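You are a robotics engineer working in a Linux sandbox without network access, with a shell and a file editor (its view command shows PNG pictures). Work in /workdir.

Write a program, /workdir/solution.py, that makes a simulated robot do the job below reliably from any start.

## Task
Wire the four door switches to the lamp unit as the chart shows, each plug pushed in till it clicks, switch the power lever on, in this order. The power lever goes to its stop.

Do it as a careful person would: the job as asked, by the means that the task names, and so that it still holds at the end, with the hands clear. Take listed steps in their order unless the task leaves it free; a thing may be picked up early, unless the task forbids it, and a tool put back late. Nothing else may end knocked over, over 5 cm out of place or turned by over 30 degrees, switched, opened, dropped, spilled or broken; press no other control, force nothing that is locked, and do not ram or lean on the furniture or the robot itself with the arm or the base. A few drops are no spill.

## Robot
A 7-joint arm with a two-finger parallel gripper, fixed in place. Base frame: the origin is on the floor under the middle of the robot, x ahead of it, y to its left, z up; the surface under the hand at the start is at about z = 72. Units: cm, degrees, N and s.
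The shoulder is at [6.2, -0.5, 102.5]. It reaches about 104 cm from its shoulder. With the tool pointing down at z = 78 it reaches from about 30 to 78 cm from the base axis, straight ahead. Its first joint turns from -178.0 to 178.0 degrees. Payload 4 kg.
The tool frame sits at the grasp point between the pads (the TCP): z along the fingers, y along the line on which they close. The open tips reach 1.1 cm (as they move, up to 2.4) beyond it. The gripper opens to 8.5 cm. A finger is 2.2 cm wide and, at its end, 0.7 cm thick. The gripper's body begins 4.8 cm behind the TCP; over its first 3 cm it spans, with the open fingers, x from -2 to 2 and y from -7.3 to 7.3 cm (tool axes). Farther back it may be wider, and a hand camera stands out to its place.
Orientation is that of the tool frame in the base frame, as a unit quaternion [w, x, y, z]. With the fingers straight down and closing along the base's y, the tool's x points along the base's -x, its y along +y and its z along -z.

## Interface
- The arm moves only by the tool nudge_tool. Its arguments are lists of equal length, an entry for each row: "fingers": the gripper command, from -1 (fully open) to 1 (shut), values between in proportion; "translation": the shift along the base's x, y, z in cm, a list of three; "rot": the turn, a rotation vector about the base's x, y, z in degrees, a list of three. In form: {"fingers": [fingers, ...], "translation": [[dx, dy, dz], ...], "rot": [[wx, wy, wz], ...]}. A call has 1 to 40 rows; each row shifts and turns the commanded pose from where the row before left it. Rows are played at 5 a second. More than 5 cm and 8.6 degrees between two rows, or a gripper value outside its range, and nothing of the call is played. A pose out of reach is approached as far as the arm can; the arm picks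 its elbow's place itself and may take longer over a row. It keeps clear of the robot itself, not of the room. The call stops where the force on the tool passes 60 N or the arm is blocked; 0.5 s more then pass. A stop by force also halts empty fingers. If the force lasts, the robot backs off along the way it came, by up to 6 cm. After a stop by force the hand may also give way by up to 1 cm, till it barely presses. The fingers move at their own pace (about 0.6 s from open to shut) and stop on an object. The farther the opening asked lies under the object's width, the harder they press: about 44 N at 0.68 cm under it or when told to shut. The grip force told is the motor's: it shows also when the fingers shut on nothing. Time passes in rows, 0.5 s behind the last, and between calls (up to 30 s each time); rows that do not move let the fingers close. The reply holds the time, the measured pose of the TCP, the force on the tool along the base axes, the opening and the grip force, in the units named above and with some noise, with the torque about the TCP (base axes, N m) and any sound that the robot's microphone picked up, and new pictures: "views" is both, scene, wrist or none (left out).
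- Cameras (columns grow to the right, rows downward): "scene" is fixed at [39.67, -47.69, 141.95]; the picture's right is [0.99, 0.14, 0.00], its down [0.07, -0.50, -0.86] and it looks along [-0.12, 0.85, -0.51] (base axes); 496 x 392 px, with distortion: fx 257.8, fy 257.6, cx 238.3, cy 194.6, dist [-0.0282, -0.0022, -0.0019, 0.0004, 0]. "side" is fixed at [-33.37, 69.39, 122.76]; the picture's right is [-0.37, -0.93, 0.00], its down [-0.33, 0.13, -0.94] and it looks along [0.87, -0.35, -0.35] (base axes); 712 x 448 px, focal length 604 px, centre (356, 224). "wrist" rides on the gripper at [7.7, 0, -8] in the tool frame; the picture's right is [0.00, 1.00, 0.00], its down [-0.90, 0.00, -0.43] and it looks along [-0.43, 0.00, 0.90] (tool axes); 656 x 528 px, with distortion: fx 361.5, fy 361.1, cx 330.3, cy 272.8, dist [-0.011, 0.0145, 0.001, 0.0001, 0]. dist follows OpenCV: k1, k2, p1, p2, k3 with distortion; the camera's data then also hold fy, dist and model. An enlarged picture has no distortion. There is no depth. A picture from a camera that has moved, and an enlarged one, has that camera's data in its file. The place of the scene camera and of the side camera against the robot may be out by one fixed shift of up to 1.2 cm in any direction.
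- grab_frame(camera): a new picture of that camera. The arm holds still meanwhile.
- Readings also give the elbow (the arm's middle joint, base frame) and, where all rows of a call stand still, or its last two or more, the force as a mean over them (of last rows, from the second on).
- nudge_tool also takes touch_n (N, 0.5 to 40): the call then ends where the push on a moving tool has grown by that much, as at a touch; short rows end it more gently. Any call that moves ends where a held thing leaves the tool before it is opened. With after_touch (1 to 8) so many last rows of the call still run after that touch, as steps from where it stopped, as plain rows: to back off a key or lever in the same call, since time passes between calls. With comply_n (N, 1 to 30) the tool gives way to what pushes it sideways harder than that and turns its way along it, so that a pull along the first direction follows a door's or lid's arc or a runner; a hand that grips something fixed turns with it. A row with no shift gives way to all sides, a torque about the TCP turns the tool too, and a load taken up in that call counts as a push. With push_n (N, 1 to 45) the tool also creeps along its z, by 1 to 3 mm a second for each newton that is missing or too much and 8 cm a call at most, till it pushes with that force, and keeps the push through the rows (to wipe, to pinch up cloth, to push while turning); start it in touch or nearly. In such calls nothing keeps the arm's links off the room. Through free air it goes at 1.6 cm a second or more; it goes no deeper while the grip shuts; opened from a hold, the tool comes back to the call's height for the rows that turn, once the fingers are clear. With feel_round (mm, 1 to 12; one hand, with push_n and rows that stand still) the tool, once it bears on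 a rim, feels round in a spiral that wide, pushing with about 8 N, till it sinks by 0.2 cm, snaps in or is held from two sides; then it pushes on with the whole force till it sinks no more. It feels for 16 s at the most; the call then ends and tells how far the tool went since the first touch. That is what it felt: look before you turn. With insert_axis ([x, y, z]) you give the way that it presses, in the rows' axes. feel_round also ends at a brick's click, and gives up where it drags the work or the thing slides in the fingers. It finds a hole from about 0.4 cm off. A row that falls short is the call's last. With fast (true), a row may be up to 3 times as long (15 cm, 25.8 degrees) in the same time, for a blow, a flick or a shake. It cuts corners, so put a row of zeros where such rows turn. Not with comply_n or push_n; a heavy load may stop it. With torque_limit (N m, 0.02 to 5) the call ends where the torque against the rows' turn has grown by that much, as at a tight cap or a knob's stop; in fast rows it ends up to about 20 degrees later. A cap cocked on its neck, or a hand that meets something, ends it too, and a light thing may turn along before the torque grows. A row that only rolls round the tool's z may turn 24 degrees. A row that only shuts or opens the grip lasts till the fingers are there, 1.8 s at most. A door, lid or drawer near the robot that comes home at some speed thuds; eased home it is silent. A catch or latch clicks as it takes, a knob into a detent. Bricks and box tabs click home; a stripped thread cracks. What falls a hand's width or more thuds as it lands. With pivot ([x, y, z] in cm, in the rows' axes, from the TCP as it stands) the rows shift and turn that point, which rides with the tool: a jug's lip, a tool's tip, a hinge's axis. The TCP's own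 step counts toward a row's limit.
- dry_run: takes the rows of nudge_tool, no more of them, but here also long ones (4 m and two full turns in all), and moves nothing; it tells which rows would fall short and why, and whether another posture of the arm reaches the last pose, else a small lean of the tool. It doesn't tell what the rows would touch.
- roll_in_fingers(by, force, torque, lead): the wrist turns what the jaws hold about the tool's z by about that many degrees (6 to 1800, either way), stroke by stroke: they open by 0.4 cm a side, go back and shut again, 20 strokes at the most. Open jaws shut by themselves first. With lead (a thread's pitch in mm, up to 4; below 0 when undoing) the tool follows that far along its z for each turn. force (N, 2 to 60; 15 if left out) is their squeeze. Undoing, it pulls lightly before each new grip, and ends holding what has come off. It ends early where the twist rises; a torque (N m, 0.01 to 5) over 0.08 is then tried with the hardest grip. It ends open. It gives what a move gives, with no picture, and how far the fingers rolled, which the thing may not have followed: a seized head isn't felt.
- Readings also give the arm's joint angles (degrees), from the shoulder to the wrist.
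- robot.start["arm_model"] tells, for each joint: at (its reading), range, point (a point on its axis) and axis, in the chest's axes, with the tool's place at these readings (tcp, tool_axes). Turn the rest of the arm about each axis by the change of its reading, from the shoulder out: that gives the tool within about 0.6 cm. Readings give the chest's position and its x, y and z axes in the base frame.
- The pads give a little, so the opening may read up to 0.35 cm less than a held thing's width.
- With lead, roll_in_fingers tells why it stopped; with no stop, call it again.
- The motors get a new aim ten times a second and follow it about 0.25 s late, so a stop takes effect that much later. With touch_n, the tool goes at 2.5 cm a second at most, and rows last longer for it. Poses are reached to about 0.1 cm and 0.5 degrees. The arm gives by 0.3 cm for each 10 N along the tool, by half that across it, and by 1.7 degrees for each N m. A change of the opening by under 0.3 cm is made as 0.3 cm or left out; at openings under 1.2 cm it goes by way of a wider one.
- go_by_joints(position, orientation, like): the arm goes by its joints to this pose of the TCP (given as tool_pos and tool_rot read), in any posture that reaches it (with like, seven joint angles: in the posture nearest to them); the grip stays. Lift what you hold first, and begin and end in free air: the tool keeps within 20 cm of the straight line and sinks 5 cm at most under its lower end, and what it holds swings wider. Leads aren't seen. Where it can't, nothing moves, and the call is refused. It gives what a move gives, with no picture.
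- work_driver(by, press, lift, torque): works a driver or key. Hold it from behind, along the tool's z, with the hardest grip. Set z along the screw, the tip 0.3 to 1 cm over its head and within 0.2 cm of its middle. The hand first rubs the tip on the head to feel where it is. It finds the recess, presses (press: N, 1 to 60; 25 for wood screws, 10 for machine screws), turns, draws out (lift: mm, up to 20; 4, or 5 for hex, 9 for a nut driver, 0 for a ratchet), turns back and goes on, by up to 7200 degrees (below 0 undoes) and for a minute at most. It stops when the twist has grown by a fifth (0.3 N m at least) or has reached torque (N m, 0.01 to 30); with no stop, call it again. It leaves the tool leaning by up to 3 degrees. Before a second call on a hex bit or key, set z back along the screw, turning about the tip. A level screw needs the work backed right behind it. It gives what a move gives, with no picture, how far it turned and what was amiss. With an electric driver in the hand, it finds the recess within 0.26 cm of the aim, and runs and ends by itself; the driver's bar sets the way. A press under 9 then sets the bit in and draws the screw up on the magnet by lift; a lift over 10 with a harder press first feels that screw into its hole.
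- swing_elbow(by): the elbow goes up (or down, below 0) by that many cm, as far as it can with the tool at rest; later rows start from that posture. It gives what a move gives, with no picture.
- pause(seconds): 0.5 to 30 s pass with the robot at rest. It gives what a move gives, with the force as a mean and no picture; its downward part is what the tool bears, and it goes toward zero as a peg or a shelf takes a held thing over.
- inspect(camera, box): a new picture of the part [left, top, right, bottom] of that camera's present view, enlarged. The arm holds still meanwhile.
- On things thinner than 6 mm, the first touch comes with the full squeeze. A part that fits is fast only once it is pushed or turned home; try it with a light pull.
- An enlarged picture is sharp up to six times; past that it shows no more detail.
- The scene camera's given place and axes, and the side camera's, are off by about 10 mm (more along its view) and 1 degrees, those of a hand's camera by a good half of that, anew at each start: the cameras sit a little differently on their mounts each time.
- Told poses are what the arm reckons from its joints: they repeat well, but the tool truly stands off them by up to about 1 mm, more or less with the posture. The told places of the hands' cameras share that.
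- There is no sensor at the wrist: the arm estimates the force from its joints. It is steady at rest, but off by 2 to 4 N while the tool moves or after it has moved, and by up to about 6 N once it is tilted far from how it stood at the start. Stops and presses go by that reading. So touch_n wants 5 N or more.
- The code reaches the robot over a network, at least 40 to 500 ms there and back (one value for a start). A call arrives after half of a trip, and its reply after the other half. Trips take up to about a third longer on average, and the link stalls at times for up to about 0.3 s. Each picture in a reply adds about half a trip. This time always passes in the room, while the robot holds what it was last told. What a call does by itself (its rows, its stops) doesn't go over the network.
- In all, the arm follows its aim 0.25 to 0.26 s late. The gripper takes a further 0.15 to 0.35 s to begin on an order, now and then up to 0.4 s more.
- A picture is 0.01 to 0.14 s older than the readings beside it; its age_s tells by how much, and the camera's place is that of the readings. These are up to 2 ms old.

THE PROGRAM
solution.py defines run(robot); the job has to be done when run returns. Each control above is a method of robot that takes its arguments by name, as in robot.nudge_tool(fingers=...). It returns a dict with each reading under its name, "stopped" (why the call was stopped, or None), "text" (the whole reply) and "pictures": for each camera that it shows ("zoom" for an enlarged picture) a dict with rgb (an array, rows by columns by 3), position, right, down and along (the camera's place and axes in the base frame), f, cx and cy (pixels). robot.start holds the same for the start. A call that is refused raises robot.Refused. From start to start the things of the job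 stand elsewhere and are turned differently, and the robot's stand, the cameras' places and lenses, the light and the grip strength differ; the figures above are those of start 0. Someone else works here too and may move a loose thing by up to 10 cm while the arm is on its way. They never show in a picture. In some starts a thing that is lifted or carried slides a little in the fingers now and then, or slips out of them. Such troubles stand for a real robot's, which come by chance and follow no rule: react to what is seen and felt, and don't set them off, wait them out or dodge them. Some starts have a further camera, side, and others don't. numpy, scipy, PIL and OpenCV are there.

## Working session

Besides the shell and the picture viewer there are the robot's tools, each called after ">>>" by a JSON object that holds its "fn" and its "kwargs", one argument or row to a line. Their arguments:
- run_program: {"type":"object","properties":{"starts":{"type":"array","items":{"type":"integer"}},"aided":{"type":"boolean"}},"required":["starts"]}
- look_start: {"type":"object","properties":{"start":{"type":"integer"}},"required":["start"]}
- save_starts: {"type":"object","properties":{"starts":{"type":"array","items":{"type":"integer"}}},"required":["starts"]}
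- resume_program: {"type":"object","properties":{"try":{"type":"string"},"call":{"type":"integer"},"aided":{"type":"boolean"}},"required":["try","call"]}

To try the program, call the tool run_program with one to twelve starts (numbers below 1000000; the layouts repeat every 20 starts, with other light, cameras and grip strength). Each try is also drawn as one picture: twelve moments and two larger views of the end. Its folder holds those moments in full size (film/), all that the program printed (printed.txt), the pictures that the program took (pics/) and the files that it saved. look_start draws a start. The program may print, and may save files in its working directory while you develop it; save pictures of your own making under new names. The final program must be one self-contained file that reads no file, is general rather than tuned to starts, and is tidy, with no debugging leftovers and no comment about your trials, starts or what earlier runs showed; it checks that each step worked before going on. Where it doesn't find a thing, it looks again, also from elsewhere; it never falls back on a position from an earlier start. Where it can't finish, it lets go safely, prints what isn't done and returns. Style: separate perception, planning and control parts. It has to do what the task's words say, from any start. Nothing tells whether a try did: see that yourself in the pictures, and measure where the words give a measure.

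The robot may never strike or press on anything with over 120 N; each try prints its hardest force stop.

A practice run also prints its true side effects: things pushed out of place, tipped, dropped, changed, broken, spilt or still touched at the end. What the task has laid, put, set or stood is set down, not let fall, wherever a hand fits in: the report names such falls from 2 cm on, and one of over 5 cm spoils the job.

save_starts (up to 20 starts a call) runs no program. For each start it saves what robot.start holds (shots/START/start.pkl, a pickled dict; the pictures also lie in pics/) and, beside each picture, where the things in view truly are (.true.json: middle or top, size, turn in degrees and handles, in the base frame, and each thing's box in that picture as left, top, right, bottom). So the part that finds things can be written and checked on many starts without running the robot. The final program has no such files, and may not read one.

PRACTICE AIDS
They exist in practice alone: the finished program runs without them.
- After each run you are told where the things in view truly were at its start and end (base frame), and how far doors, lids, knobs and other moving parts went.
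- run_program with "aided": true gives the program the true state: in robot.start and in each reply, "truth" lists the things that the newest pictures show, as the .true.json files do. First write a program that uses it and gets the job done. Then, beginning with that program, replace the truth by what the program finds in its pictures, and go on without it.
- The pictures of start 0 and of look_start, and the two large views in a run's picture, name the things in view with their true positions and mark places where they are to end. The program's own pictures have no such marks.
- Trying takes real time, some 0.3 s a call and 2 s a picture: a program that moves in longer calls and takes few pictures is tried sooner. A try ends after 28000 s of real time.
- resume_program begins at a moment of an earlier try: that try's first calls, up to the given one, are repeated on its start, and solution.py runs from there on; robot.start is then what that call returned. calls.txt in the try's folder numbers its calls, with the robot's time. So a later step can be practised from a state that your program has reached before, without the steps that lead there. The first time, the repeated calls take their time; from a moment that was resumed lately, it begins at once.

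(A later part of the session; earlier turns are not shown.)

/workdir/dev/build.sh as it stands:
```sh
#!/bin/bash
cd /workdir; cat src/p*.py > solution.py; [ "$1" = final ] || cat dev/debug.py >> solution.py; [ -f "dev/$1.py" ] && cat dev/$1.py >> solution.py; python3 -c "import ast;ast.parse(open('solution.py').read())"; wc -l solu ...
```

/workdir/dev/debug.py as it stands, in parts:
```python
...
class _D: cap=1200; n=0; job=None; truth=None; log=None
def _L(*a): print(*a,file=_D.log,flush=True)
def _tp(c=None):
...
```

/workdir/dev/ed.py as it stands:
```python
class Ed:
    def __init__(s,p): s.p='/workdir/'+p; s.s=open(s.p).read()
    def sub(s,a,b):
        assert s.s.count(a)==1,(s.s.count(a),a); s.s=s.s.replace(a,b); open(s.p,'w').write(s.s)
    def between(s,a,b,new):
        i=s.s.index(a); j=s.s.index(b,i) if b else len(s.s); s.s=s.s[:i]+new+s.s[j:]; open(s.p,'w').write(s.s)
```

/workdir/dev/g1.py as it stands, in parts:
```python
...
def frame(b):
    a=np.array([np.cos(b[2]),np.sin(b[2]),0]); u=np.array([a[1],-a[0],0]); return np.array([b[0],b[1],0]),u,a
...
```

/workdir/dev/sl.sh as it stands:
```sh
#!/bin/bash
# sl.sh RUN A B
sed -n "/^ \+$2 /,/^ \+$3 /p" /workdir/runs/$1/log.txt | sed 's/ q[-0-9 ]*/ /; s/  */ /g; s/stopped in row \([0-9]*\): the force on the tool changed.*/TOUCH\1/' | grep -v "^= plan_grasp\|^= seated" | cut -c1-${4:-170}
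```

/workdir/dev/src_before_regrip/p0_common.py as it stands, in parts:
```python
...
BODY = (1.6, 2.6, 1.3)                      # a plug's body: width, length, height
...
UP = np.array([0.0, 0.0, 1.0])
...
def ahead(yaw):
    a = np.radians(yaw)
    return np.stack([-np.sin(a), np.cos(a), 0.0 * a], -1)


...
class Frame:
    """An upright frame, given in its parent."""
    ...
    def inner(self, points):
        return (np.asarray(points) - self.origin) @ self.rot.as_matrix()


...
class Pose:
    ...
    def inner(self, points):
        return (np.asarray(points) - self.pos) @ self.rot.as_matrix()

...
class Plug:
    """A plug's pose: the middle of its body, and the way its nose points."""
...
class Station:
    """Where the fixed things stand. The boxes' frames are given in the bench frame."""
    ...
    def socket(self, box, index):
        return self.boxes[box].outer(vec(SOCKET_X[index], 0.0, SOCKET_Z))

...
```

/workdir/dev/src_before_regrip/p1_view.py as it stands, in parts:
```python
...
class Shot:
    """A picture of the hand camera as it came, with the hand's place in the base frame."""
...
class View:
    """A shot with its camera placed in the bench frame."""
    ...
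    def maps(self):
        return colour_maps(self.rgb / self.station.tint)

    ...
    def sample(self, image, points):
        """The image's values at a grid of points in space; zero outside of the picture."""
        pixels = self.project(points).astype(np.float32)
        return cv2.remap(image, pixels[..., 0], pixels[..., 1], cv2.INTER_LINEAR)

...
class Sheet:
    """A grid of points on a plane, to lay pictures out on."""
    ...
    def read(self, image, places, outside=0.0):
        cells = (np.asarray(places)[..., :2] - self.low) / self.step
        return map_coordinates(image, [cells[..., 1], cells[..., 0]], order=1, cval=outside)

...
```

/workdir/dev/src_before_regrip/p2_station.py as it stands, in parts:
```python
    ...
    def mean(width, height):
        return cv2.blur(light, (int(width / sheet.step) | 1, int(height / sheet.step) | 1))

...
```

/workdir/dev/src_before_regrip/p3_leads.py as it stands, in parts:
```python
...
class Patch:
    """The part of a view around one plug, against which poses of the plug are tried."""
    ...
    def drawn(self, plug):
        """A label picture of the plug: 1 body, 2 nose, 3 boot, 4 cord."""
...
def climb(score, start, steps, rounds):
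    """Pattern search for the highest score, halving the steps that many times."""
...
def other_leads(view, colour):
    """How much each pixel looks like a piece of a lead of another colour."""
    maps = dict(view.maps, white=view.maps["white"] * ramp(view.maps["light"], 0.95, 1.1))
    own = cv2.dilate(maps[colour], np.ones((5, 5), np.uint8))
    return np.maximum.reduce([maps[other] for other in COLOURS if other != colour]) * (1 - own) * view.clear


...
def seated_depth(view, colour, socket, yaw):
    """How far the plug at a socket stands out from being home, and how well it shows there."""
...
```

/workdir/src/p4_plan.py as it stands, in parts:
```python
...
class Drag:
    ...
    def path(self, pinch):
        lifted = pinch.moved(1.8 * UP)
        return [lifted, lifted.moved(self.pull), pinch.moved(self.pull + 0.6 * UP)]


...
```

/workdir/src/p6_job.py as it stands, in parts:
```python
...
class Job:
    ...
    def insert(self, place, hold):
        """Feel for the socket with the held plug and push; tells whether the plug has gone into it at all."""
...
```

View /tmp/a.png

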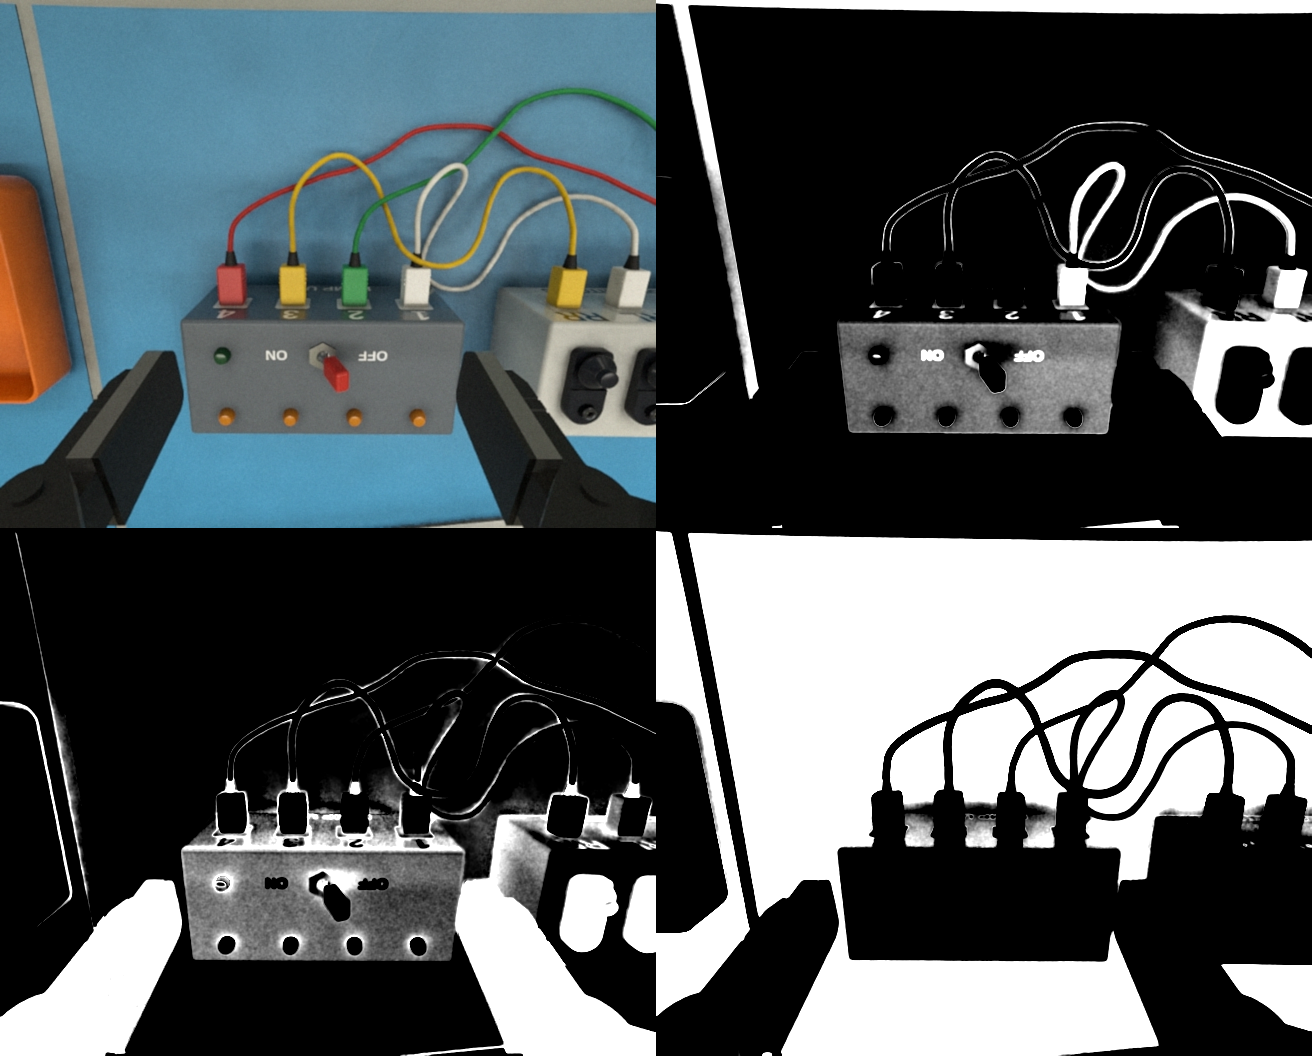

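```bash
cd /workdir; python3 - <<'E'
import sys; sys.path.insert(0,'dev')
from ed import Ed
e=Ed('src/p3_leads.py')
e.between("def seated_depth","def lever_lean",'''def seated_depth(view, colour, socket, yaw):
    """How far the plug at a socket stands out from being home, and how well it shows there."""
    def plug(values):
        return Plug(socket - (BODY[1] / 2 + values[0]) * ahead(yaw) + values[1] * ahead(yaw - 90), yaw)

    def shares(values):
        labels = patch.drawn(plug(values))
        return [np.average(image[labels == part], weights=patch.visible[labels == part] + 0.05)
                if (labels == part).any() else 0.0 for image, part in ((patch.tinted, 1), (patch.black, 3))]

    patch = Patch(view, colour, plug([0, 0]).pos, 36, (1 - view.fingers) * (1 - other_leads(view, colour)))
    values, _ = climb(lambda v: sum(shares(v)) - 9 * (v[0] < -0.25 or abs(v[1]) > 0.3), [0.2, 0.0], [0.3, 0.1], 4)
    body, boot = shares(values)
    hole = Sheet(socket, ahead(yaw - 90), UP, (-0.4, 0.45), (-0.3, 0.35), 0.1)
    return values[0], min(body, max(boot, view.sample(view.maps[colour], hole.points).mean()))


''')
E
dev/build.sh; cat > dev/seat.py <<'E'
import sys,pickle,glob,re,numpy as np
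sys.path.insert(0,'/workdir'); import solution as S
W={'green':{'door':0,'lamp':1},'red':{'door':1,'lamp':3},'white':{'door':2,'lamp':0},'yellow':{'door':3,'lamp':2}}
def load(run,n):
    o,_,_,st=pickle.load(open(f'/workdir/runs/{run}/c{n:03d}.pkl','rb'))
    stn=S.Station(S.Frame(*st['frame']),{k:S.Frame(*v) for k,v in st['boxes'].items()},st['edge'],st['mount'],st.get('tint',np.ones(3)))
    shot=S.Shot(o['pictures']['wrist'],np.array(o['tool_pos']),S.Rot.from_quat(np.roll(o['tool_rot'],-1)),o['grip_width'])
    return S.View(shot,stn),o
if __name__=='__main__':
  rows=[]
  for run in sys.argv[1:]:
    L=open(f'/workdir/runs/{run}/log.txt').read().split('\n')
    for a,b in zip(L,L[1:]):
        if b.startswith('= seated') and 'views' in a:
            n=int(a.split()[0])
            try: v,o=load(run,n)
            except FileNotFoundError: continue
            st=v.station; name='lamp' if v.pos[0]>-11 else 'door'
            for c in W:
                sock=st.socket(name,W[c][name]); d,s=S.seated_depth(v,c,sock,st.boxes[name].yaw); true=None
                for t in o['truth']:
                    if t['name']==c+' plug':
                        p=st.frame.inner(t['centre'])-0.6*S.ahead(0)
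                        if abs(p[0]-sock[0])<0.6 and abs(p[2]-4.2)<0.6 and p[1]>-3: true=-1.22-p[1]
                rows.append((run,n,c,name,d,s,true))
  em=sorted([r for r in rows if r[6] is None],key=lambda r:-r[5]); fi=sorted([r for r in rows if r[6] is not None],key=lambda r:r[5])
  f=lambda r:f'{r[0]} {r[1]} {r[2]} {r[3]} d{r[4]:.2f} s{r[5]:.2f} true{r[6] if r[6] is None else round(r[6],2)}'
  print('empty',len(em)); [print(' ',f(r)) for r in em[:6]]
  print('filled',len(fi)); [print(' ',f(r)) for r in fi[:5]]
  print('depth err'); [print(' ',f(r)) for r in sorted(fi,key=lambda r:-abs(r[4]-r[6]))[:6]]
E
python3 dev/seat.py $(ls runs | grep "^03[3589]")
```

```text
2154 solution.py
= seated_depth [-0.25, 0.00] 
= seated_depth [0.09, 0.96] 
= seated_depth [-0.02, 0.97] 
= seated_depth [-0.25, 0.00] 
= seated_depth [0.20, 0.00] 
= seated_depth [0.05, 0.96] 
= seated_depth [0.01, 0.99] 
= seated_depth [0.69, 0.14] 
= seated_depth [0.20, 0.00] 
= seated_depth [-0.02, 0.96] 
= seated_depth [-0.06, 0.99] 
= seated_depth [2.22, 0.70] 
= seated_depth [-0.25, 0.00] 
= seated_depth [0.09, 0.96] 
= seated_depth [0.01, 0.98] 
= seated_depth [-0.21, 0.01] 
= seated_depth [0.05, 0.97] 
= seated_depth [0.12, 0.95] 
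= seated_depth [0.01, 0.96] 
= seated_depth [0.09, 0.96] 
= seated_depth [0.01, 0.96] 
= seated_depth [0.01, 0.96] 
= seated_depth [-0.02, 0.99] 
= seated_depth [-0.25, 0.00] 
= seated_depth [0.01, 0.97] 
= seated_depth [0.09, 0.96] 
= seated_depth [0.01, 0.97] 
= seated_depth [-0.25, 0.00] 
= seated_depth [-0.02, 0.98] 
= seated_depth [0.05, 0.96] 
= seated_depth [-0.02, 0.94] 
= seated_depth [-0.25, 0.00] 
= seated_depth [0.05, 0.98] 
= seated_depth [0.12, 0.96] 
= seated_depth [0.05, 0.98] 
= seated_depth [0.20, 0.00] 
= seated_depth [0.01, 0.96] 
= seated_depth [0.01, 0.97] 
= seated_depth [-0.02, 0.99] 
= seated_depth [1.33, 0.00] 
= seated_depth [0.05, 0.97] 
= seated_depth [0.09, 0.96] 
= seated_depth [0.01, 0.95] 
= seated_depth [0.09, 0.96] 
= seated_depth [0.01, 0.96] 
= seated_depth [0.01, 0.96] 
= seated_depth [-0.02, 0.99] 
= seated_depth [1.55, 0.00] 
= seated_depth [0.01, 0.97] 
= seated_depth [0.05, 0.96] 
= seated_depth [0.05, 0.94] 
= seated_depth [0.09, 0.95] 
= seated_depth [0.01, 0.96] 
= seated_depth [0.05, 0.96] 
= seated_depth [-0.02, 0.99] 
= seated_depth [0.09, 0.99] 
= seated_depth [0.05, 0.97] 
= seated_depth [0.05, 0.96] 
= seated_depth [0.01, 0.97] 
= seated_depth [0.09, 0.96] 
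= seated_depth [0.01, 0.95] 
= seated_depth [0.05, 0.96] 
= seated_depth [-0.06, 0.97] 
= seated_depth [0.01, 0.95] 
= seated_depth [0.01, 0.97] 
= seated_depth [0.05, 0.95] 
= seated_depth [0.01, 0.96] 
= seated_depth [0.09, 0.95] 
= seated_depth [0.01, 0.96] 
= seated_depth [0.09, 0.95] 
= seated_depth [0.01, 0.95] 
= seated_depth [0.05, 0.94] 
= seated_depth [0.01, 0.96] 
= seated_depth [0.01, 0.96] 
= seated_depth [-0.06, 0.99] 
= seated_depth [0.05, 0.93] 
= seated_depth [0.01, 0.98] 
= seated_depth [0.01, 0.97] 
= seated_depth [-0.02, 0.98] 
= seated_depth [0.05, 0.95] 
= seated_depth [-0.02, 0.97] 
= seated_depth [0.01, 0.96] 
= seated_depth [-0.06, 0.98] 
= seated_depth [0.01, 0.95] 
= seated_depth [0.01, 0.97] 
= seated_depth [0.01, 0.96] 
= seated_depth [0.01, 0.98] 
= seated_depth [0.05, 0.95] 
= seated_depth [0.01, 0.98] 
= seated_depth [0.01, 0.97] 
= seated_depth [-0.02, 0.96] 
= seated_depth [0.05, 0.96] 
= seated_depth [0.01, 0.97] 
= seated_depth [0.01, 0.97] 
= seated_depth [-0.02, 0.97] 
= seated_depth [0.01, 0.95] 
= seated_depth [0.01, 0.97] 
= seated_depth [0.01, 0.95] 
= seated_depth [-0.02, 0.97] 
= seated_depth [0.05, 0.95] 
= seated_depth [0.01, 0.96] 
= seated_depth [0.05, 0.96] 
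= seated_depth [0.01, 0.98] 
= seated_depth [0.05, 0.95] 
= seated_depth [0.01, 0.96] 
= seated_depth [0.05, 0.96] 
= seated_depth [0.01, 0.99] 
= seated_depth [0.05, 0.94] 
= seated_depth [0.01, 0.97] 
= seated_depth [0.01, 0.96] 
= seated_depth [-0.02, 0.95] 
= seated_depth [0.05, 0.96] 
= seated_depth [0.01, 0.98] 
= seated_depth [0.01, 0.96] 
= seated_depth [0.01, 0.96] 
= seated_depth [0.05, 0.96] 
= seated_depth [0.09, 0.95] 
= seated_depth [0.09, 0.96] 
= seated_depth [0.05, 0.96] 
= seated_depth [0.05, 0.95] 
= seated_depth [-0.02, 0.97] 
= seated_depth [-0.02, 0.96] 
= seated_depth [-0.02, 0.97] 
= seated_depth [0.01, 0.96] 
= seated_depth [0.01, 0.96] 
= seated_depth [0.05, 0.96] 
= seated_depth [-0.02, 0.98] 
= seated_depth [0.09, 0.94] 
= seated_depth [0.20, 0.00] 
= seated_depth [0.20, 0.00] 
= seated_depth [0.46, 0.93] 
= seated_depth [0.20, 0.00] 
= seated_depth [0.20, 0.00] 
= seated_depth [0.20, 0.00] 
= seated_depth [0.57, 0.93] 
= seated_depth [0.20, 0.00] 
= seated_depth [0.20, 0.00] 
= seated_depth [0.20, 0.00] 
= seated_depth [-0.02, 0.98] 
= seated_depth [0.20, 0.00] 
= seated_depth [0.20, 0.00] 
= seated_depth [0.20, 0.00] 
= seated_depth [0.01, 0.97] 
= seated_depth [0.20, 0.00] 
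= seated_depth [0.20, 0.00] 
= seated_depth [0.50, 0.86] 
= seated_depth [-0.02, 0.98] 
= seated_depth [0.20, 0.00] 
= seated_depth [0.20, 0.00] 
= seated_depth [0.57, 0.83] 
= seated_depth [0.01, 0.97] 
= seated_depth [0.20, 0.00] 
= seated_depth [0.20, 0.00] 
= seated_depth [0.01, 0.97] 
= seated_depth [-0.02, 0.98] 
= seated_depth [0.20, 0.00] 
= seated_depth [0.20, 0.00] 
= seated_depth [0.20, 0.00] 
= seated_depth [0.54, 0.85] 
= seated_depth [0.20, 0.00] 
= seated_depth [0.20, 0.00] 
= seated_depth [0.20, 0.00] 
= seated_depth [0.54, 0.91] 
= seated_depth [0.20, 0.00] 
= seated_depth [0.20, 0.00] 
= seated_depth [0.20, 0.00] 
= seated_depth [0.01, 0.99] 
= seated_depth [0.20, 0.00] 
= seated_depth [0.20, 0.00] 
= seated_depth [0.20, 0.00] 
= seated_depth [0.05, 0.99] 
= seated_depth [0.20, 0.00] 
= seated_depth [0.20, 0.00] 
= seated_depth [0.61, 0.80] 
= seated_depth [0.05, 0.98] 
= seated_depth [0.20, 0.00] 
= seated_depth [0.20, 0.00] 
= seated_depth [0.65, 0.77] 
= seated_depth [0.09, 0.98] 
= seated_depth [0.20, 0.00] 
= seated_depth [0.20, 0.00] 
= seated_depth [0.16, 0.95] 
= seated_depth [0.05, 0.97] 
= seated_depth [0.20, 0.00] 
= seated_depth [0.05, 0.97] 
= seated_depth [0.05, 0.96] 
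= seated_depth [0.01, 0.96] 
= seated_depth [0.09, 0.96] 
= seated_depth [0.01, 0.96] 
= seated_depth [0.05, 0.96] 
= seated_depth [-0.02, 0.94] 
= seated_depth [0.05, 0.95] 
= seated_depth [0.01, 0.97] 
= seated_depth [0.01, 0.96] 
= seated_depth [-0.02, 0.93] 
= seated_depth [0.05, 0.96] 
= seated_depth [-0.02, 0.98] 
= seated_depth [0.01, 0.97] 
= seated_depth [-0.02, 0.90] 
= seated_depth [0.05, 0.96] 
= seated_depth [-0.02, 0.97] 
= seated_depth [0.01, 0.96] 
= seated_depth [-0.02, 0.96] 
= seated_depth [0.09, 0.95] 
= seated_depth [-0.02, 0.96] 
= seated_depth [0.01, 0.96] 
= seated_depth [-0.02, 0.97] 
= seated_depth [0.01, 0.95] 
= seated_depth [-0.02, 0.98] 
= seated_depth [0.01, 0.96] 
= seated_depth [-0.02, 0.96] 
= seated_depth [0.05, 0.96] 
= seated_depth [0.01, 0.96] 
= seated_depth [0.05, 0.96] 
= seated_depth [-0.25, 0.02] 
= seated_depth [0.05, 0.94] 
= seated_depth [0.01, 0.97] 
= seated_depth [0.01, 0.95] 
= seated_depth [-0.02, 0.96] 
= seated_depth [0.05, 0.96] 
= seated_depth [-0.02, 0.96] 
= seated_depth [0.01, 0.96] 
= seated_depth [-0.02, 0.95] 
= seated_depth [0.01, 0.95] 
= seated_depth [0.05, 0.97] 
= seated_depth [0.09, 0.95] 
= seated_depth [0.01, 0.98] 
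= seated_depth [0.09, 0.96] 
= seated_depth [0.09, 0.91] 
= seated_depth [0.09, 0.96] 
= seated_depth [0.01, 0.90] 
= seated_depth [0.09, 0.94] 
= seated_depth [0.01, 0.97] 
= seated_depth [0.05, 0.95] 
= seated_depth [-0.02, 0.95] 
= seated_depth [0.05, 0.96] 
= seated_depth [0.01, 0.96] 
= seated_depth [0.05, 0.96] 
= seated_depth [-0.02, 0.92] 
= seated_depth [0.09, 0.95] 
= seated_depth [-0.02, 0.98] 
= seated_depth [0.01, 0.96] 
= seated_depth [-0.02, 0.96] 
= seated_depth [0.01, 0.97] 
= seated_depth [0.01, 0.97] 
= seated_depth [0.01, 0.97] 
= seated_depth [-0.02, 0.97] 
= seated_depth [0.05, 0.95] 
= seated_depth [-0.02, 0.98] 
= seated_depth [0.01, 0.96] 
= seated_depth [-0.06, 0.96] 
= seated_depth [0.01, 0.96] 
= seated_depth [-0.02, 0.97] 
= seated_depth [0.01, 0.96] 
= seated_depth [-0.02, 0.98] 
= seated_depth [0.01, 0.95] 
empty 51
  033_start67 154 yellow door d2.22 s0.70 trueNone
  033_start67 152 yellow door d0.69 s0.14 trueNone
  039_start66 226 white door d-0.25 s0.02 trueNone
  033_start67 156 yellow door d-0.21 s0.01 trueNone
  033_start67 150 green lamp d-0.25 s0.00 trueNone
  033_start67 150 yellow lamp d-0.25 s0.00 trueNone
filled 205
  038_start78 150 red lamp d0.65 s0.77 true0.5
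  038_start78 122 red door d0.61 s0.80 true0.48
  038_start62 164 red lamp d0.57 s0.83 true0.55
  038_start78 60 white door d0.54 s0.85 true0.41
  038_start62 137 red door d0.50 s0.86 true0.48
depth err
  039_start61 177 green door d0.01 s0.96 true0.22
  038_start78 160 red door d0.16 s0.95 true-0.01
  039_start61 177 white door d-0.02 s0.94 true0.15
  039_start61 177 red door d0.05 s0.96 true0.22
  039_start61 177 yellow door d0.05 s0.95 true0.22
  039_start61 175 green lamp d0.05 s0.97 true0.21
```

```bash
cd /workdir; sed -i 's/^def _L(\*a): print(\*a,file=_D.log,flush=True)/def _L(*a):\n    if _D.log: print(*a,file=_D.log,flush=True)/' dev/debug.py; dev/build.sh; grep -n "def _L" -A2 dev/debug.py
```

```text
2155 solution.py
8:def _L(*a):
9-    if _D.log: print(*a,file=_D.log,flush=True)
10-def _tp(c=None):
```

>>> {"fn": "run_program", "kwargs": {
  "starts": [76,77,98,79,915,902],
  "aided": true
}}

```text
start 76: the program ran to its end; ended at 970 s after 318 calls; force stops 0; side effects: none; picture: runs/040_start76/film.png
truly, at the start (base frame, cm): green test lead middle [51.7, 17.7, 72.2]; green plug middle [58.0, 27.8, 72.6], turned -43.0 degrees; green plug middle [61.3, 24.6, 72.6], turned -43.0 degrees; red test lead middle [31.4, 40.1, 72.2]; red plug middle [20.8, 44.7, 72.6], turned 63.0 degrees; red plug middle [22.9, 48.8, 72.6], turned 63.0 degrees; white test lead middle [29.5, 26.5, 72.2]; white plug middle [41.1, 23.6, 72.6], turned -115.0 degrees; white plug middle [39.1, 19.4, 72.6], turned -115.0 degrees; yellow test lead middle [25.4, 68.9, 72.2]; yellow plug middle [34.0, 77.6, 72.6], turned -76.0 degrees; yellow plug middle [35.1, 73.2, 72.6], turned -76.0 degrees; power lever middle [47.0, 33.9, 81.1], turned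 to -22.0 degrees (shut -22.0, open 22.0)
truly, at the end (base frame, cm): green test lead middle [28.5, 35.4, 74.2]; green plug middle [25.7, 51.1, 76.2], turned -45.0 degrees; green plug middle [44.1, 32.7, 76.2], turned -45.0 degrees; red test lead middle [33.8, 33.3, 74.0]; red plug middle [28.5, 48.3, 76.2], turned -45.0 degrees; red plug middle [49.7, 27.1, 76.2], turned -45.0 degrees; white test lead middle [32.6, 38.1, 73.6]; white plug middle [41.2, 35.6, 76.2], turned -45.0 degrees; white plug middle [31.2, 45.4, 76.2], turned -47.0 degrees; yellow test lead middle [34.5, 27.9, 73.8]; yellow plug middle [34.2, 42.6, 76.2], turned -45.0 degrees; yellow plug middle [46.9, 29.9, 76.2], turned -45.0 degrees; power lever middle [48.0, 32.9, 81.1], turned to 22.0 degrees (shut -22.0, open 22.0); wiring chart middle [68.5, 56.8, 85.3], turned -32.0 degrees; scrap tray middle [64.3, 13.4, 74.0], turned -45.0 degrees
truly, parts that move: power lever turns from -22 (shut) to 22 (open) degrees: -22 at the start, -22 to 22 on the way, 22 at the end
real 936 cpu 63

start 77: the program ran to its end; ended at 821 s after 288 calls; force stops 0; side effects: none; picture: runs/040_start77/film.png
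truly, at the start (base frame, cm): green test lead middle [67.1, 36.6, 72.2]; green plug middle [68.8, 48.6, 72.6], turned -26.0 degrees; green plug middle [73.0, 46.6, 72.6], turned -26.0 degrees; red test lead middle [33.4, 50.0, 72.2]; red plug middle [21.5, 50.4, 72.6], turned 77.0 degrees; red plug middle [22.5, 54.9, 72.6], turned 77.0 degrees; white test lead middle [45.1, 34.8, 72.2]; white plug middle [55.2, 28.5, 72.6], turned -133.0 degrees; white plug middle [52.1, 25.1, 72.6], turned -133.0 degrees; yellow test lead middle [34.3, 66.2, 72.3]; yellow plug middle [40.0, 71.7, 72.6], turned -9.0 degrees; yellow plug middle [44.5, 71.0, 72.6], turned -9.0 degrees; power lever middle [54.1, 40.9, 81.1], turned to -22.0 degrees (shut -22.0, open 22.0)
truly, at the end (base frame, cm): green test lead middle [35.8, 42.4, 74.1]; green plug middle [32.7, 58.2, 76.2], turned -45.0 degrees; green plug middle [51.1, 39.8, 76.2], turned -45.0 degrees; red test lead middle [40.7, 39.4, 73.9]; red plug middle [35.6, 55.3, 76.2], turned -45.0 degrees; red plug middle [56.8, 34.1, 76.2], turned -45.0 degrees; white test lead middle [41.6, 43.6, 73.6]; white plug middle [48.3, 42.6, 76.2], turned -45.0 degrees; white plug middle [38.4, 52.5, 76.2], turned -45.0 degrees; yellow test lead middle [39.1, 39.7, 74.0]; yellow plug middle [41.2, 49.7, 76.2], turned -45.0 degrees; yellow plug middle [53.9, 37.0, 76.2], turned -45.0 degrees; power lever middle [55.1, 40.0, 81.1], turned to 22.0 degrees (shut -22.0, open 22.0); scrap tray middle [71.4, 20.5, 74.0], turned -45.0 degrees; wiring chart middle [62.3, 78.0, 85.3], turned -37.0 degrees
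truly, parts that move: power lever turns from -22 (shut) to 22 (open) degrees: -22 at the start, -22 to 22 on the way, 22 at the end
real 754 cpu 66

start 98: the program ran to its end; ended at 986 s after 391 calls; force stops 0; side effects: none; picture: runs/040_start98/film.png
truly, at the start (base frame, cm): green test lead middle [58.3, 31.4, 72.2]; green plug middle [68.3, 37.9, 72.6], turned -68.0 degrees; green plug middle [70.0, 33.7, 72.6], turned -68.0 degrees; red test lead middle [29.3, 44.4, 72.2]; red plug middle [17.4, 45.3, 72.6], turned 75.0 degrees; red plug middle [18.6, 49.7, 72.6], turned 75.0 degrees; white test lead middle [28.1, 37.4, 72.2]; white plug middle [40.0, 36.8, 72.6], turned -104.0 degrees; white plug middle [38.9, 32.4, 72.6], turned -104.0 degrees; yellow test lead middle [31.3, 67.2, 72.3]; yellow plug middle [38.9, 68.5, 72.6], turned -44.0 degrees; yellow plug middle [42.2, 65.3, 72.6], turned -44.0 degrees; power lever middle [47.0, 40.9, 81.1], turned to -22.0 degrees (shut -22.0, open 22.0); scrap tray middle [64.4, 20.5, 74.0], turned -45.0 degrees
truly, at the end (base frame, cm): green test lead middle [30.0, 43.2, 75.0]; green plug middle [44.1, 39.8, 76.2], turned -45.0 degrees; green plug middle [25.7, 58.2, 76.2], turned -45.0 degrees; red test lead middle [33.7, 39.4, 73.9]; red plug middle [28.5, 55.4, 76.2], turned -45.0 degrees; red plug middle [49.7, 34.1, 76.2], turned -45.0 degrees; white test lead middle [28.8, 39.7, 73.6]; white plug middle [31.3, 52.5, 76.2], turned -45.0 degrees; white plug middle [41.2, 42.6, 76.2], turned -45.0 degrees; yellow test lead middle [32.0, 38.4, 74.0]; yellow plug middle [34.2, 49.7, 76.2], turned -45.0 degrees; yellow plug middle [46.9, 37.0, 76.2], turned -45.0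 degrees; power lever middle [48.0, 40.0, 81.1], turned to 22.0 degrees (shut -22.0, open 22.0); scrap tray middle [64.4, 20.5, 74.0], turned -45.0 degrees; wiring chart middle [58.6, 72.7, 85.3], turned -39.0 degrees
truly, parts that move: power lever turns from -22 (shut) to 22 (open) degrees: -22 at the start, -22 to 22 on the way, 22 at the end
real 900 cpu 83

start 79: the program ran to its end; ended at 746 s after 260 calls; force stops 0; side effects: none; picture: runs/040_start79/film.png
truly, at the start (base frame, cm): green test lead middle [45.6, 30.1, 72.2]; green plug middle [54.5, 38.0, 72.6], turned -59.0 degrees; green plug middle [56.9, 34.1, 72.6], turned -59.0 degrees; red test lead middle [25.3, 40.2, 72.3]; red plug middle [13.9, 43.8, 72.6], turned 61.0 degrees; red plug middle [16.1, 47.8, 72.6], turned 60.0 degrees; white test lead middle [34.1, 35.8, 72.3]; white plug middle [40.8, 25.9, 72.7], turned -157.0 degrees; white plug middle [36.4, 24.1, 72.6], turned -158.0 degrees; yellow test lead middle [12.8, 65.2, 72.2]; yellow plug middle [19.0, 75.4, 72.6], turned -42.0 degrees; yellow plug middle [22.4, 72.3, 72.6], turned -42.0 degrees; power lever middle [40.0, 40.9, 81.1], turned to -22.0 degrees (shut -22.0, open 22.0)
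truly, at the end (base frame, cm): green test lead middle [21.6, 42.5, 74.1]; green plug middle [18.6, 58.2, 76.2], turned -45.0 degrees; green plug middle [37.0, 39.8, 76.2], turned -45.0 degrees; red test lead middle [26.6, 39.3, 74.1]; red plug middle [21.4, 55.4, 76.2], turned -45.0 degrees; red plug middle [42.6, 34.1, 76.2], turned -45.0 degrees; white test lead middle [27.9, 43.1, 73.8]; white plug middle [34.2, 42.6, 76.2], turned -45.0 degrees; white plug middle [24.3, 52.5, 76.2], turned -45.0 degrees; yellow test lead middle [25.9, 36.0, 73.9]; yellow plug middle [27.1, 49.7, 76.2], turned -45.0 degrees; yellow plug middle [39.8, 37.0, 76.2], turned -45.0 degrees; power lever middle [40.9, 40.0, 81.1], turned to 22.0 degrees (shut -22.0, open 22.0); wiring chart middle [53.2, 67.1, 85.3], turned -42.0 degrees; scrap tray middle [57.3, 20.5, 74.0], turned -45.0 degrees
truly, parts that move: power lever turns from -22 (shut) to 22 (open) degrees: -22 at the start, -22 to 22 on the way, 22 at the end
real 719 cpu 53

start 915: the program ran to its end; ended at 941 s after 346 calls; force stops 1, the hardest at 60 N; side effects: none; picture: runs/040_start915/film.png
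truly, at the start (base frame, cm): green test lead middle [65.8, 35.8, 72.3]; green plug middle [65.5, 47.4, 72.6], turned -43.0 degrees; green plug middle [68.9, 44.3, 72.6], turned -43.0 degrees; red test lead middle [30.8, 39.6, 72.3]; red plug middle [22.1, 47.7, 72.6], turned 36.0 degrees; red plug middle [25.8, 50.5, 72.6], turned 37.0 degrees; white test lead middle [39.1, 36.4, 72.3]; white plug middle [51.0, 37.1, 72.6], turned -98.0 degrees; white plug middle [50.4, 32.5, 72.6], turned -98.0 degrees; yellow test lead middle [34.9, 70.1, 72.2]; yellow plug middle [42.5, 79.2, 72.6], turned -51.0 degrees; yellow plug middle [45.4, 75.7, 72.6], turned -51.0 degrees; power lever middle [54.1, 40.9, 81.1], turned to -22.0 degrees (shut -22.0, open 22.0)
truly, at the end (base frame, cm): green test lead middle [37.3, 42.4, 74.4]; green plug middle [32.8, 58.2, 76.2], turned -45.0 degrees; green plug middle [51.1, 39.8, 76.2], turned -45.0 degrees; red test lead middle [41.4, 39.4, 74.2]; red plug middle [56.8, 34.1, 76.2], turned -45.0 degrees; red plug middle [35.6, 55.4, 76.2], turned 135.0 degrees; white test lead middle [41.7, 44.5, 73.9]; white plug middle [48.3, 42.6, 76.2], turned -45.0 degrees; white plug middle [38.4, 52.5, 76.2], turned -45.0 degrees; yellow test lead middle [39.9, 36.0, 73.9]; yellow plug middle [41.2, 49.7, 76.2], turned -45.0 degrees; yellow plug middle [54.0, 37.0, 76.2], turned -45.0 degrees; power lever middle [55.1, 40.0, 81.1], turned to 22.0 degrees (shut -22.0, open 22.0); scrap tray middle [71.4, 20.5, 74.0], turned -45.0 degrees; wiring chart middle [76.2, 62.6, 85.3], turned -37.0 degrees
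truly, parts that move: power lever turns from -22 (shut) to 22 (open) degrees: -22 at the start, -22 to 22 on the way, 22 at the end
real 888 cpu 72

start 902: the program ran to its end; ended at 923 s after 311 calls; force stops 0; side effects: none; picture: runs/040_start902/film.png
truly, at the start (base frame, cm): green test lead middle [70.7, 26.6, 72.2]; green plug middle [80.2, 32.7, 72.6], turned -58.0 degrees; green plug middle [82.6, 28.8, 72.6], turned -58.0 degrees; red test lead middle [46.9, 38.1, 72.2]; red plug middle [36.7, 42.8, 72.6], turned 67.0 degrees; red plug middle [38.5, 47.0, 72.6], turned 67.0 degrees; white test lead middle [48.8, 27.6, 72.2]; white plug middle [59.5, 22.3, 72.6], turned -127.0 degrees; white plug middle [56.7, 18.7, 72.6], turned -127.0 degrees; yellow test lead middle [26.5, 55.3, 72.2]; yellow plug middle [31.5, 66.1, 72.6], turned -36.0 degrees; yellow plug middle [35.3, 63.4, 72.6], turned -36.0 degrees; power lever middle [57.6, 37.4, 81.1], turned to -22.0 degrees (shut -22.0, open 22.0)
truly, at the end (base frame, cm): green test lead middle [40.2, 40.3, 74.3]; green plug middle [54.7, 36.3, 76.2], turned -45.0 degrees; green plug middle [36.3, 54.7, 76.2], turned -45.0 degrees; red test lead middle [44.3, 36.2, 73.9]; red plug middle [39.1, 51.8, 76.2], turned -45.0 degrees; red plug middle [60.3, 30.6, 76.2], turned -45.0 degrees; white test lead middle [45.1, 40.1, 73.5]; white plug middle [51.8, 39.1, 76.2], turned -45.0 degrees; white plug middle [41.9, 49.0, 76.2], turned -45.0 degrees; yellow test lead middle [43.4, 32.6, 73.8]; yellow plug middle [44.8, 46.2, 76.2], turned -45.0 degrees; yellow plug middle [57.5, 33.4, 76.2], turned -45.0 degrees; power lever middle [58.6, 36.4, 81.1], turned to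 22.0 degrees (shut -22.0, open 22.0); wiring chart middle [72.3, 63.7, 85.3], turned -43.0 degrees; scrap tray middle [75.0, 17.0, 74.0], turned -45.0 degrees
truly, parts that move: power lever turns from -22 (shut) to 22 (open) degrees: -22 at the start, -22 to 22 on the way, 22 at the end
real 889 cpu 57
```

```bash
cd /workdir; python3 dev/summ.py 040_start{76,77,98,79,915,902} | sed 's/\[(\[[^L]*m[01]\.[0-9])\]//; s/! DRY [^ ]*/DRY/g' | cut -c1-220
```

```text
##### 040_start76
 J@7 J@16 roll-14
37 t109  J@40 L([9. -11.] t0) white INdoor2 heldp24.0r0 checked_hold:NO@49 lay_aside@49 put_down@51 plug_in:NO@55 J@58
62 t206  L([-35. -11.] t0) white INlamp0 OK
82 t306  white INdoor2 OK
98 t352  roll-14 J@101 L([7. -11.] t0) red INdoor1 OK J@120
122 t465  red INlamp3 OK
140 t510  roll20 roll8 J@143 L([13. -11.] t0) yellow INdoor3 OK
161 t630  yellow INlamp2 plug_in:NO@169
171 t651  start_over@171 L([-31. -11.] t-50) POP@177
191 t753  yellow INdoor3 OK
208 t800  roll20 L([-33. -11.] t0) green INlamp1 OK
226 t906  green INdoor0 OK check_sockets@246
##### 040_start77
 J@3 DRY J@14 J@28
38 t97  roll8 L([11. -11.] t0) white INdoor2 heldp6.0r-1 OK
57 t188  white INlamp0 OK
73 t235  J@76 L([7. -11.] t0) red INdoor1 probes2 OK
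99 t354  red INlamp3 OK
117 t401  plan_grasp:NO@117 plan_grasp:NO@117 yellow Drag([-37.5 0.1 0.] y18 by [13.5 -16.0 0.])
   x 2
149 t472  roll-20 L([13. -11.] t0) yellow INdoor3 OK
169 t576  yellow INlamp2 OK
185 t616  plan_grasp:NO@185 DRY J@188 L([-33. -11.] t0) green INlamp1 probes2 OK
211 t754  green INdoor0 OK check_sockets@231
##### 040_start98
 J@11 J@18 J@33 move_aside@35 lay_aside@41 put_down@42 J@49
51 t161  plan_grasp:NO@51 plan_grasp:NO@51 red Drag([-28.8 -8.3 0.] y-4 by [5.9 -1.0 0.])
66 t190  plan_grasp:NO@66 red Drag([-23.0 -9.3 0.] y-5 by [-5.9 -1.0 0.])
81 t216  plan_grasp:NO@81 plan_grasp:NO@81 red Drag([-28.9 -10.4 0.] y-10 by [5.9 1.0 0.])
96 t244 
98 t250  DRY J@101 L([11. -11.] t0) white INdoor2 OK
120 t356  white INlamp0 OK
138 t401  plan_grasp:NO@138 L([7. -11.] t0) red INdoor1 OK
157 t498  red INlamp3 OK
173 t538  plan_grasp:NO@173 plan_grasp:NO@173 yellow Drag([-35.2 10.6 0.] y96 by [-0. -21. 0.]) J@178
191 t586  roll-20 plan_grasp:NO@191 DRY J@194 L([13. -11.] t0) yellow INdoor3 pick:NO@201 plug_in:NO@201
203 t623  roll-20 plan_grasp:NO@203 L([-31. -11.] t0) yellow INlamp2 pick:NO@211 plug_in:NO@211
213 t644  plan_grasp:NO@213 plan_grasp:NO@213 yellow Drag([-35.6 -8.1 0.] y124 by [13.8 -8. 0.])
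228 t673  roll-8 roll-14 J@231 L([13. -11.] t0) yellow INdoor3 heldp0.0r4 OK
251 t777  yellow INlamp2 OK
267 t815  roll-14 L([-33. -11.] t0) green INlamp1 OK
287 t922  green INdoor0 OK check_sockets@307
##### 040_start79
 J@3 J@14 move_aside@33 lay_aside@39 put_down@40
46 t126 
48 t132  J@51 L([12.0 -11.] t0) white INdoor2 OK J@72
74 t235  white INlamp0 between_fingers@76 heldp11.6r2 OK
92 t283  J@95 L([5.0 -11.] t0) red INdoor1 OK
112 t379  red INlamp3 OK
130 t425  roll8 roll8 L([13.0 -11.] t0) yellow INdoor3 heldp0.4r-4 OK
150 t535  yellow INlamp2 between_fingers@152 OK
168 t578  roll8 L([-33. -11.] t0) green INlamp1 OK
186 t683  green INdoor0 OK check_sockets@204
##### 040_start915
 J@3 DRY J@14 J@28
38 t91  roll8 L([10.9 -11.] t0) white INdoor2 OK
58 t178  white INlamp0 heldp3.8r0 OK
76 t225  J@79 L([6.9 -11.] t0) red INdoor1 plug_in:NO@87
89 t253  L([-27. -11.] t-50) red INlamp3 between_fingers@91 pick:NO@97 plug_in:NO@97
99 t278  L([-0.0 -11.] t-50) red INdoor1 between_fingers@101 plug_in:NO@107
110 t302  lay_out_anew@110 L([7.9 -11.] t50) lay_aside@119 put_down@120
128 t393  L([-27. -11.] t50) red INlamp3 OK
146 t490  red INdoor1 OK
166 t537  roll8 plan_grasp:NO@166 J@169 L([12.9 -11.] t0) yellow INdoor3 heldp-0.8r-6 push_home@199 check_sockets@199 OK
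201 t699  yellow INlamp2 OK
217 t739  plan_grasp:NO@217 plan_grasp:NO@217 plan_drag:NO@219 green Drag([14.3 6.5 0.] y-120 by [-0. -21. 0.])
234 t775  roll14 plan_grasp:NO@234 L([-33. -11.] t0) green INlamp1 heldp0.0r-9 OK
254 t880  green INdoor0 OK check_sockets@272
##### 040_start902
 DRY J@11 roll-14 move_aside@30 lay_aside@36 put_down@37
43 t116  move_aside@43 lay_aside@49 put_down@50
56 t150 
58 t155  J@61 L([11.0 -11.] t0) white INdoor2 OK
81 t250  white INlamp0 OK
99 t297  L([7.0 -11.] t0) red INdoor1 OK
119 t398  red INlamp3 plug_in:NO@127
129 t422  start_over@129 J@132 L([-27. -11.] t-50) POP@138
152 t525  red INdoor1 J@155 OK
171 t574  roll-14 L([13.0 -11.] t0) yellow INdoor3 OK
191 t679  yellow INlamp2 OK
207 t721  roll-8 plan_grasp:NO@207 DRY J@210 DRY J@211 L([-33. -11.] t0) green INlamp1 heldp0.0r5 OK
231 t857  green INdoor0 OK check_sockets@250
```

```bash
cd /workdir; dev/sl.sh 040_start76 90 98 200; grep "seated_depth" runs/040_start76/log.txt | cut -c1-120; grep -o "w\[[^]]*\] [-0-9]*/[0-9]*h[0-9.]* w\[[^]]*\] [-0-9]*/[0-9]*h[0-9.]*" runs/040_start76/log.txt | tail -8; echo; dev/sl.sh 040_start915 182 201 200
```

```text
 90 inspect 
= held_plug Plug([-20.06 -8.56 3.5 ] y0 p0.0 r-0 m0.00) | true w[-6.06 -1.2 4.21] 0/90h1.4 w[-20.13 -8.48 3.51] 0/90h1.4
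= checked_hold Hold([-0.43 0. 2.18] p10.2 r1) | true w[-6.06 -1.2 4.21] 0/90h1.4 w[-20.13 -8.48 3.51] 0/90h1.4
 91 t336.1 nudge12 [-19.94 -4.24 6.22] y0 p10.2 r0 F[ 0 0 -1] w1.61 g24 {'touch_n': 14} 
 92 t337.0 nudge1 [-19.98 -3.8 6.27] y0 p10.1 r1 F[-2 0 0] w1.61 g24 
 93 t340.9 nudge19 [-19.91 -2.57 6.3 ] y0 p10.1 r1 F[ 0 -1 -2] w1.61 g24 {'touch_n': 11} ['TOUCH16
 94 t345.8 nudge27 [-19.91 -1.31 6.18] y0 p7.3 r1 F[ 0 -4 1] w1.61 g24 {'touch_n': 32} ['heard: snap', 'TOUCH21
= insert True 
 95 t347.3 nudge3 [-20.14 -1.27 6.13] y0 p7.4 r1 F[-2 -3 0] w2.76 g0 
 96 t348.9 nudge5 [-19.93 -1.24 14.95] y-0 p7.6 r1 F[ 0 1 -1] w2.8 g0 
= plug_in True | true w[-6.06 -1.2 4.21] 0/90h1.4 w[-20.06 -1.2 4.21] 0/89h1.4
 97 t350.8 nudge5 [-27.43 -10.91 23.6 ] y-0 p-10.0 r0 F[-1 2 -3] w8.5 g0 
 98 t351.7 nudge1 [-27.41 -10.89 23.58] y-0 p-10.1 r0 F[-1 2 -2] w8.5 g0 {'views': 'wrist'} 
= seated_depth [0.12, 0.94] | true w[-6.06 -1.2   4.21] 0/90h1.4 w[-20.08  -1.34   4.21] -2/88h1.4
= seated_depth [0.09, 0.97] | true r[-24.02  -1.2    4.21] 0/90h1.4 r[ 5.96 -1.19  4.21] 0/91h1.4
= seated_depth [0.09, 0.96] | true y[-15.96  -1.2    4.21] 0/90h1.4 y[ 2.   -1.2   4.21] 0/90h1.4
= seated_depth [0.05, 0.96] | true g[-27.98  -1.2    4.21] 0/90h1.4 g[-1.96 -1.2   4.21] 0/90h1.4
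= seated_depth [0.05, 0.92] | true w[-6.06 -1.2   4.21] 0/90h1.4 w[-20.08  -1.34   4.21] -2/88h1.4
= seated_depth [0.09, 0.97] | true r[-24.02  -1.2    4.21] 0/90h1.4 r[ 5.96 -1.19  4.21] 0/91h1.4
= seated_depth [0.12, 0.96] | true y[-15.96  -1.2    4.21] 0/90h1.4 y[ 2.   -1.2   4.21] 0/90h1.4
= seated_depth [0.09, 0.95] | true g[-27.98  -1.2    4.21] 0/90h1.4 g[-1.96 -1.2   4.21] 0/90h1.4
w[-6.06 -1.2   4.21] 0/90h1.4 w[-30.36 -10.96   0.61] 100/90h1.3
w[-6.06 -1.2   4.21] 0/90h1.4 w[-30.36 -10.96   0.61] 100/90h1.3
w[-6.06 -1.2   4.21] 0/90h1.4 w[-30.36 -10.96   0.61] 100/90h1.3
w[-6.06 -1.2   4.21] 0/90h1.4 w[-20.13  -8.48   3.51] 0/90h1.4
w[-6.06 -1.2   4.21] 0/90h1.4 w[-20.13  -8.48   3.51] 0/90h1.4
w[-6.06 -1.2   4.21] 0/90h1.4 w[-20.06  -1.2    4.21] 0/89h1.4
w[-6.06 -1.2   4.21] 0/90h1.4 w[-20.08  -1.34   4.21] -2/88h1.4
w[-6.06 -1.2   4.21] 0/90h1.4 w[-20.08  -1.34   4.21] -2/88h1.4

 182 t657.5 nudge1 [-15.67 -4.67 6.44] y0 p30.9 r6 F[-1 1 0] w1.64 g27 
 183 t658.3 nudge1 [-15.82 -4.66 6.55] y0 p30.9 r6 F[-1 1 1] w1.64 g27 
 184 t662.0 nudge19 [-15.83 -3.6 6.51] y0 p30.4 r6 F[0 1 0] w1.64 g26 {'touch_n': 11} ['TOUCH16
 185 t667.7 nudge27 [-15.8 -2.07 6.13] y0 p28.6 r6 F[ 1 -3 3] w1.68 g26 {'touch_n': 32} ['TOUCH25
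= insert True 
 186 t669.5 nudge3 [-15.8 -2.07 6.14] y0 p28.6 r6 F[1 1 1] w2.84 g0 
 187 t671.3 nudge5 [-15.81 -1.98 14.94] y0 p28.6 r6 F[-1 1 0] w2.84 g0 
 188 t673.5 nudge7 [ 0.05 -2.22 18.06] y-0 p-9.6 r0 F[0 2 1] w8.48 g0 
 189 t674.3 nudge1 [ 0.05 -2.22 18.05] y-0 p-9.7 r0 F[0 2 1] w8.48 g0 {'views': 'wrist'} 
 190 t676.9 nudge7 [-22.06 -2.14 18.03] y-0 p-10.2 r-0 F[0 1 0] w8.48 g0 
 191 t677.7 nudge1 [-22.03 -2.14 18.06] y-0 p-10.2 r-0 F[0 1 0] w8.48 g0 {'views': 'wrist'} 
 192 t679.5 nudge4 [-16.08 -2.73 15.02] y-0 p10.2 r0 F[0 0 0] w2.84 g0 
 193 t680.4 nudge1 [-15.95 -2.7 12.23] y0 p9.7 r0 F[0 1 1] w2.84 g0 
 194 t682.7 nudge5 [-16.05 -2.69 7.72] y-0 p9.8 r-0 F[1 1 0] w2.84 g0 {'touch_n': 12} 
 195 t684.7 nudge7 [-15.96 -2.8 6.24] y-0 p10.4 r-0 F[0 1 0] w2.84 g0 {'touch_n': 7} 
= lower_onto 0.03 
 196 t686.5 nudge3 [-15.97 -2.69 6.25] y-0 p10.3 r-0 F[0 1 0] w1.59 g27 
 197 t691.9 nudge27 [-15.96 -1.36 6.13] y0 p8.0 r-1 F[ 1 -4 2] w1.59 g27 {'touch_n': 36} ['heard: snap', 'TOUCH24
 198 t693.9 nudge3 [-15.95 -1.35 6.14] y0 p8.0 r-1 F[0 0 0] w2.81 g0 
 199 t695.5 nudge5 [-15.96 -1.37 14.9 ] y0 p8.1 r-1 F[ 1 1 -1] w2.81 g0 
= push_home True 
= check_sockets None 
= plug_in True | true y[-15.96 -1.29 4.08] 0/90h1.4 y[ 8.03 -10.44 0.48] -68/90h1.3
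 200 t697.8 nudge8 [ 4.4 -10.76 23.56] y0 p-10.0 r0 F[0 1 0] w8.53 g0 
 201 t698.6 nudge1 [ 4.37 -10.75 23.54] y0 p-9.9 r0 F[0 1 0] w8.53 g0 {'views': 'wrist'} 
```

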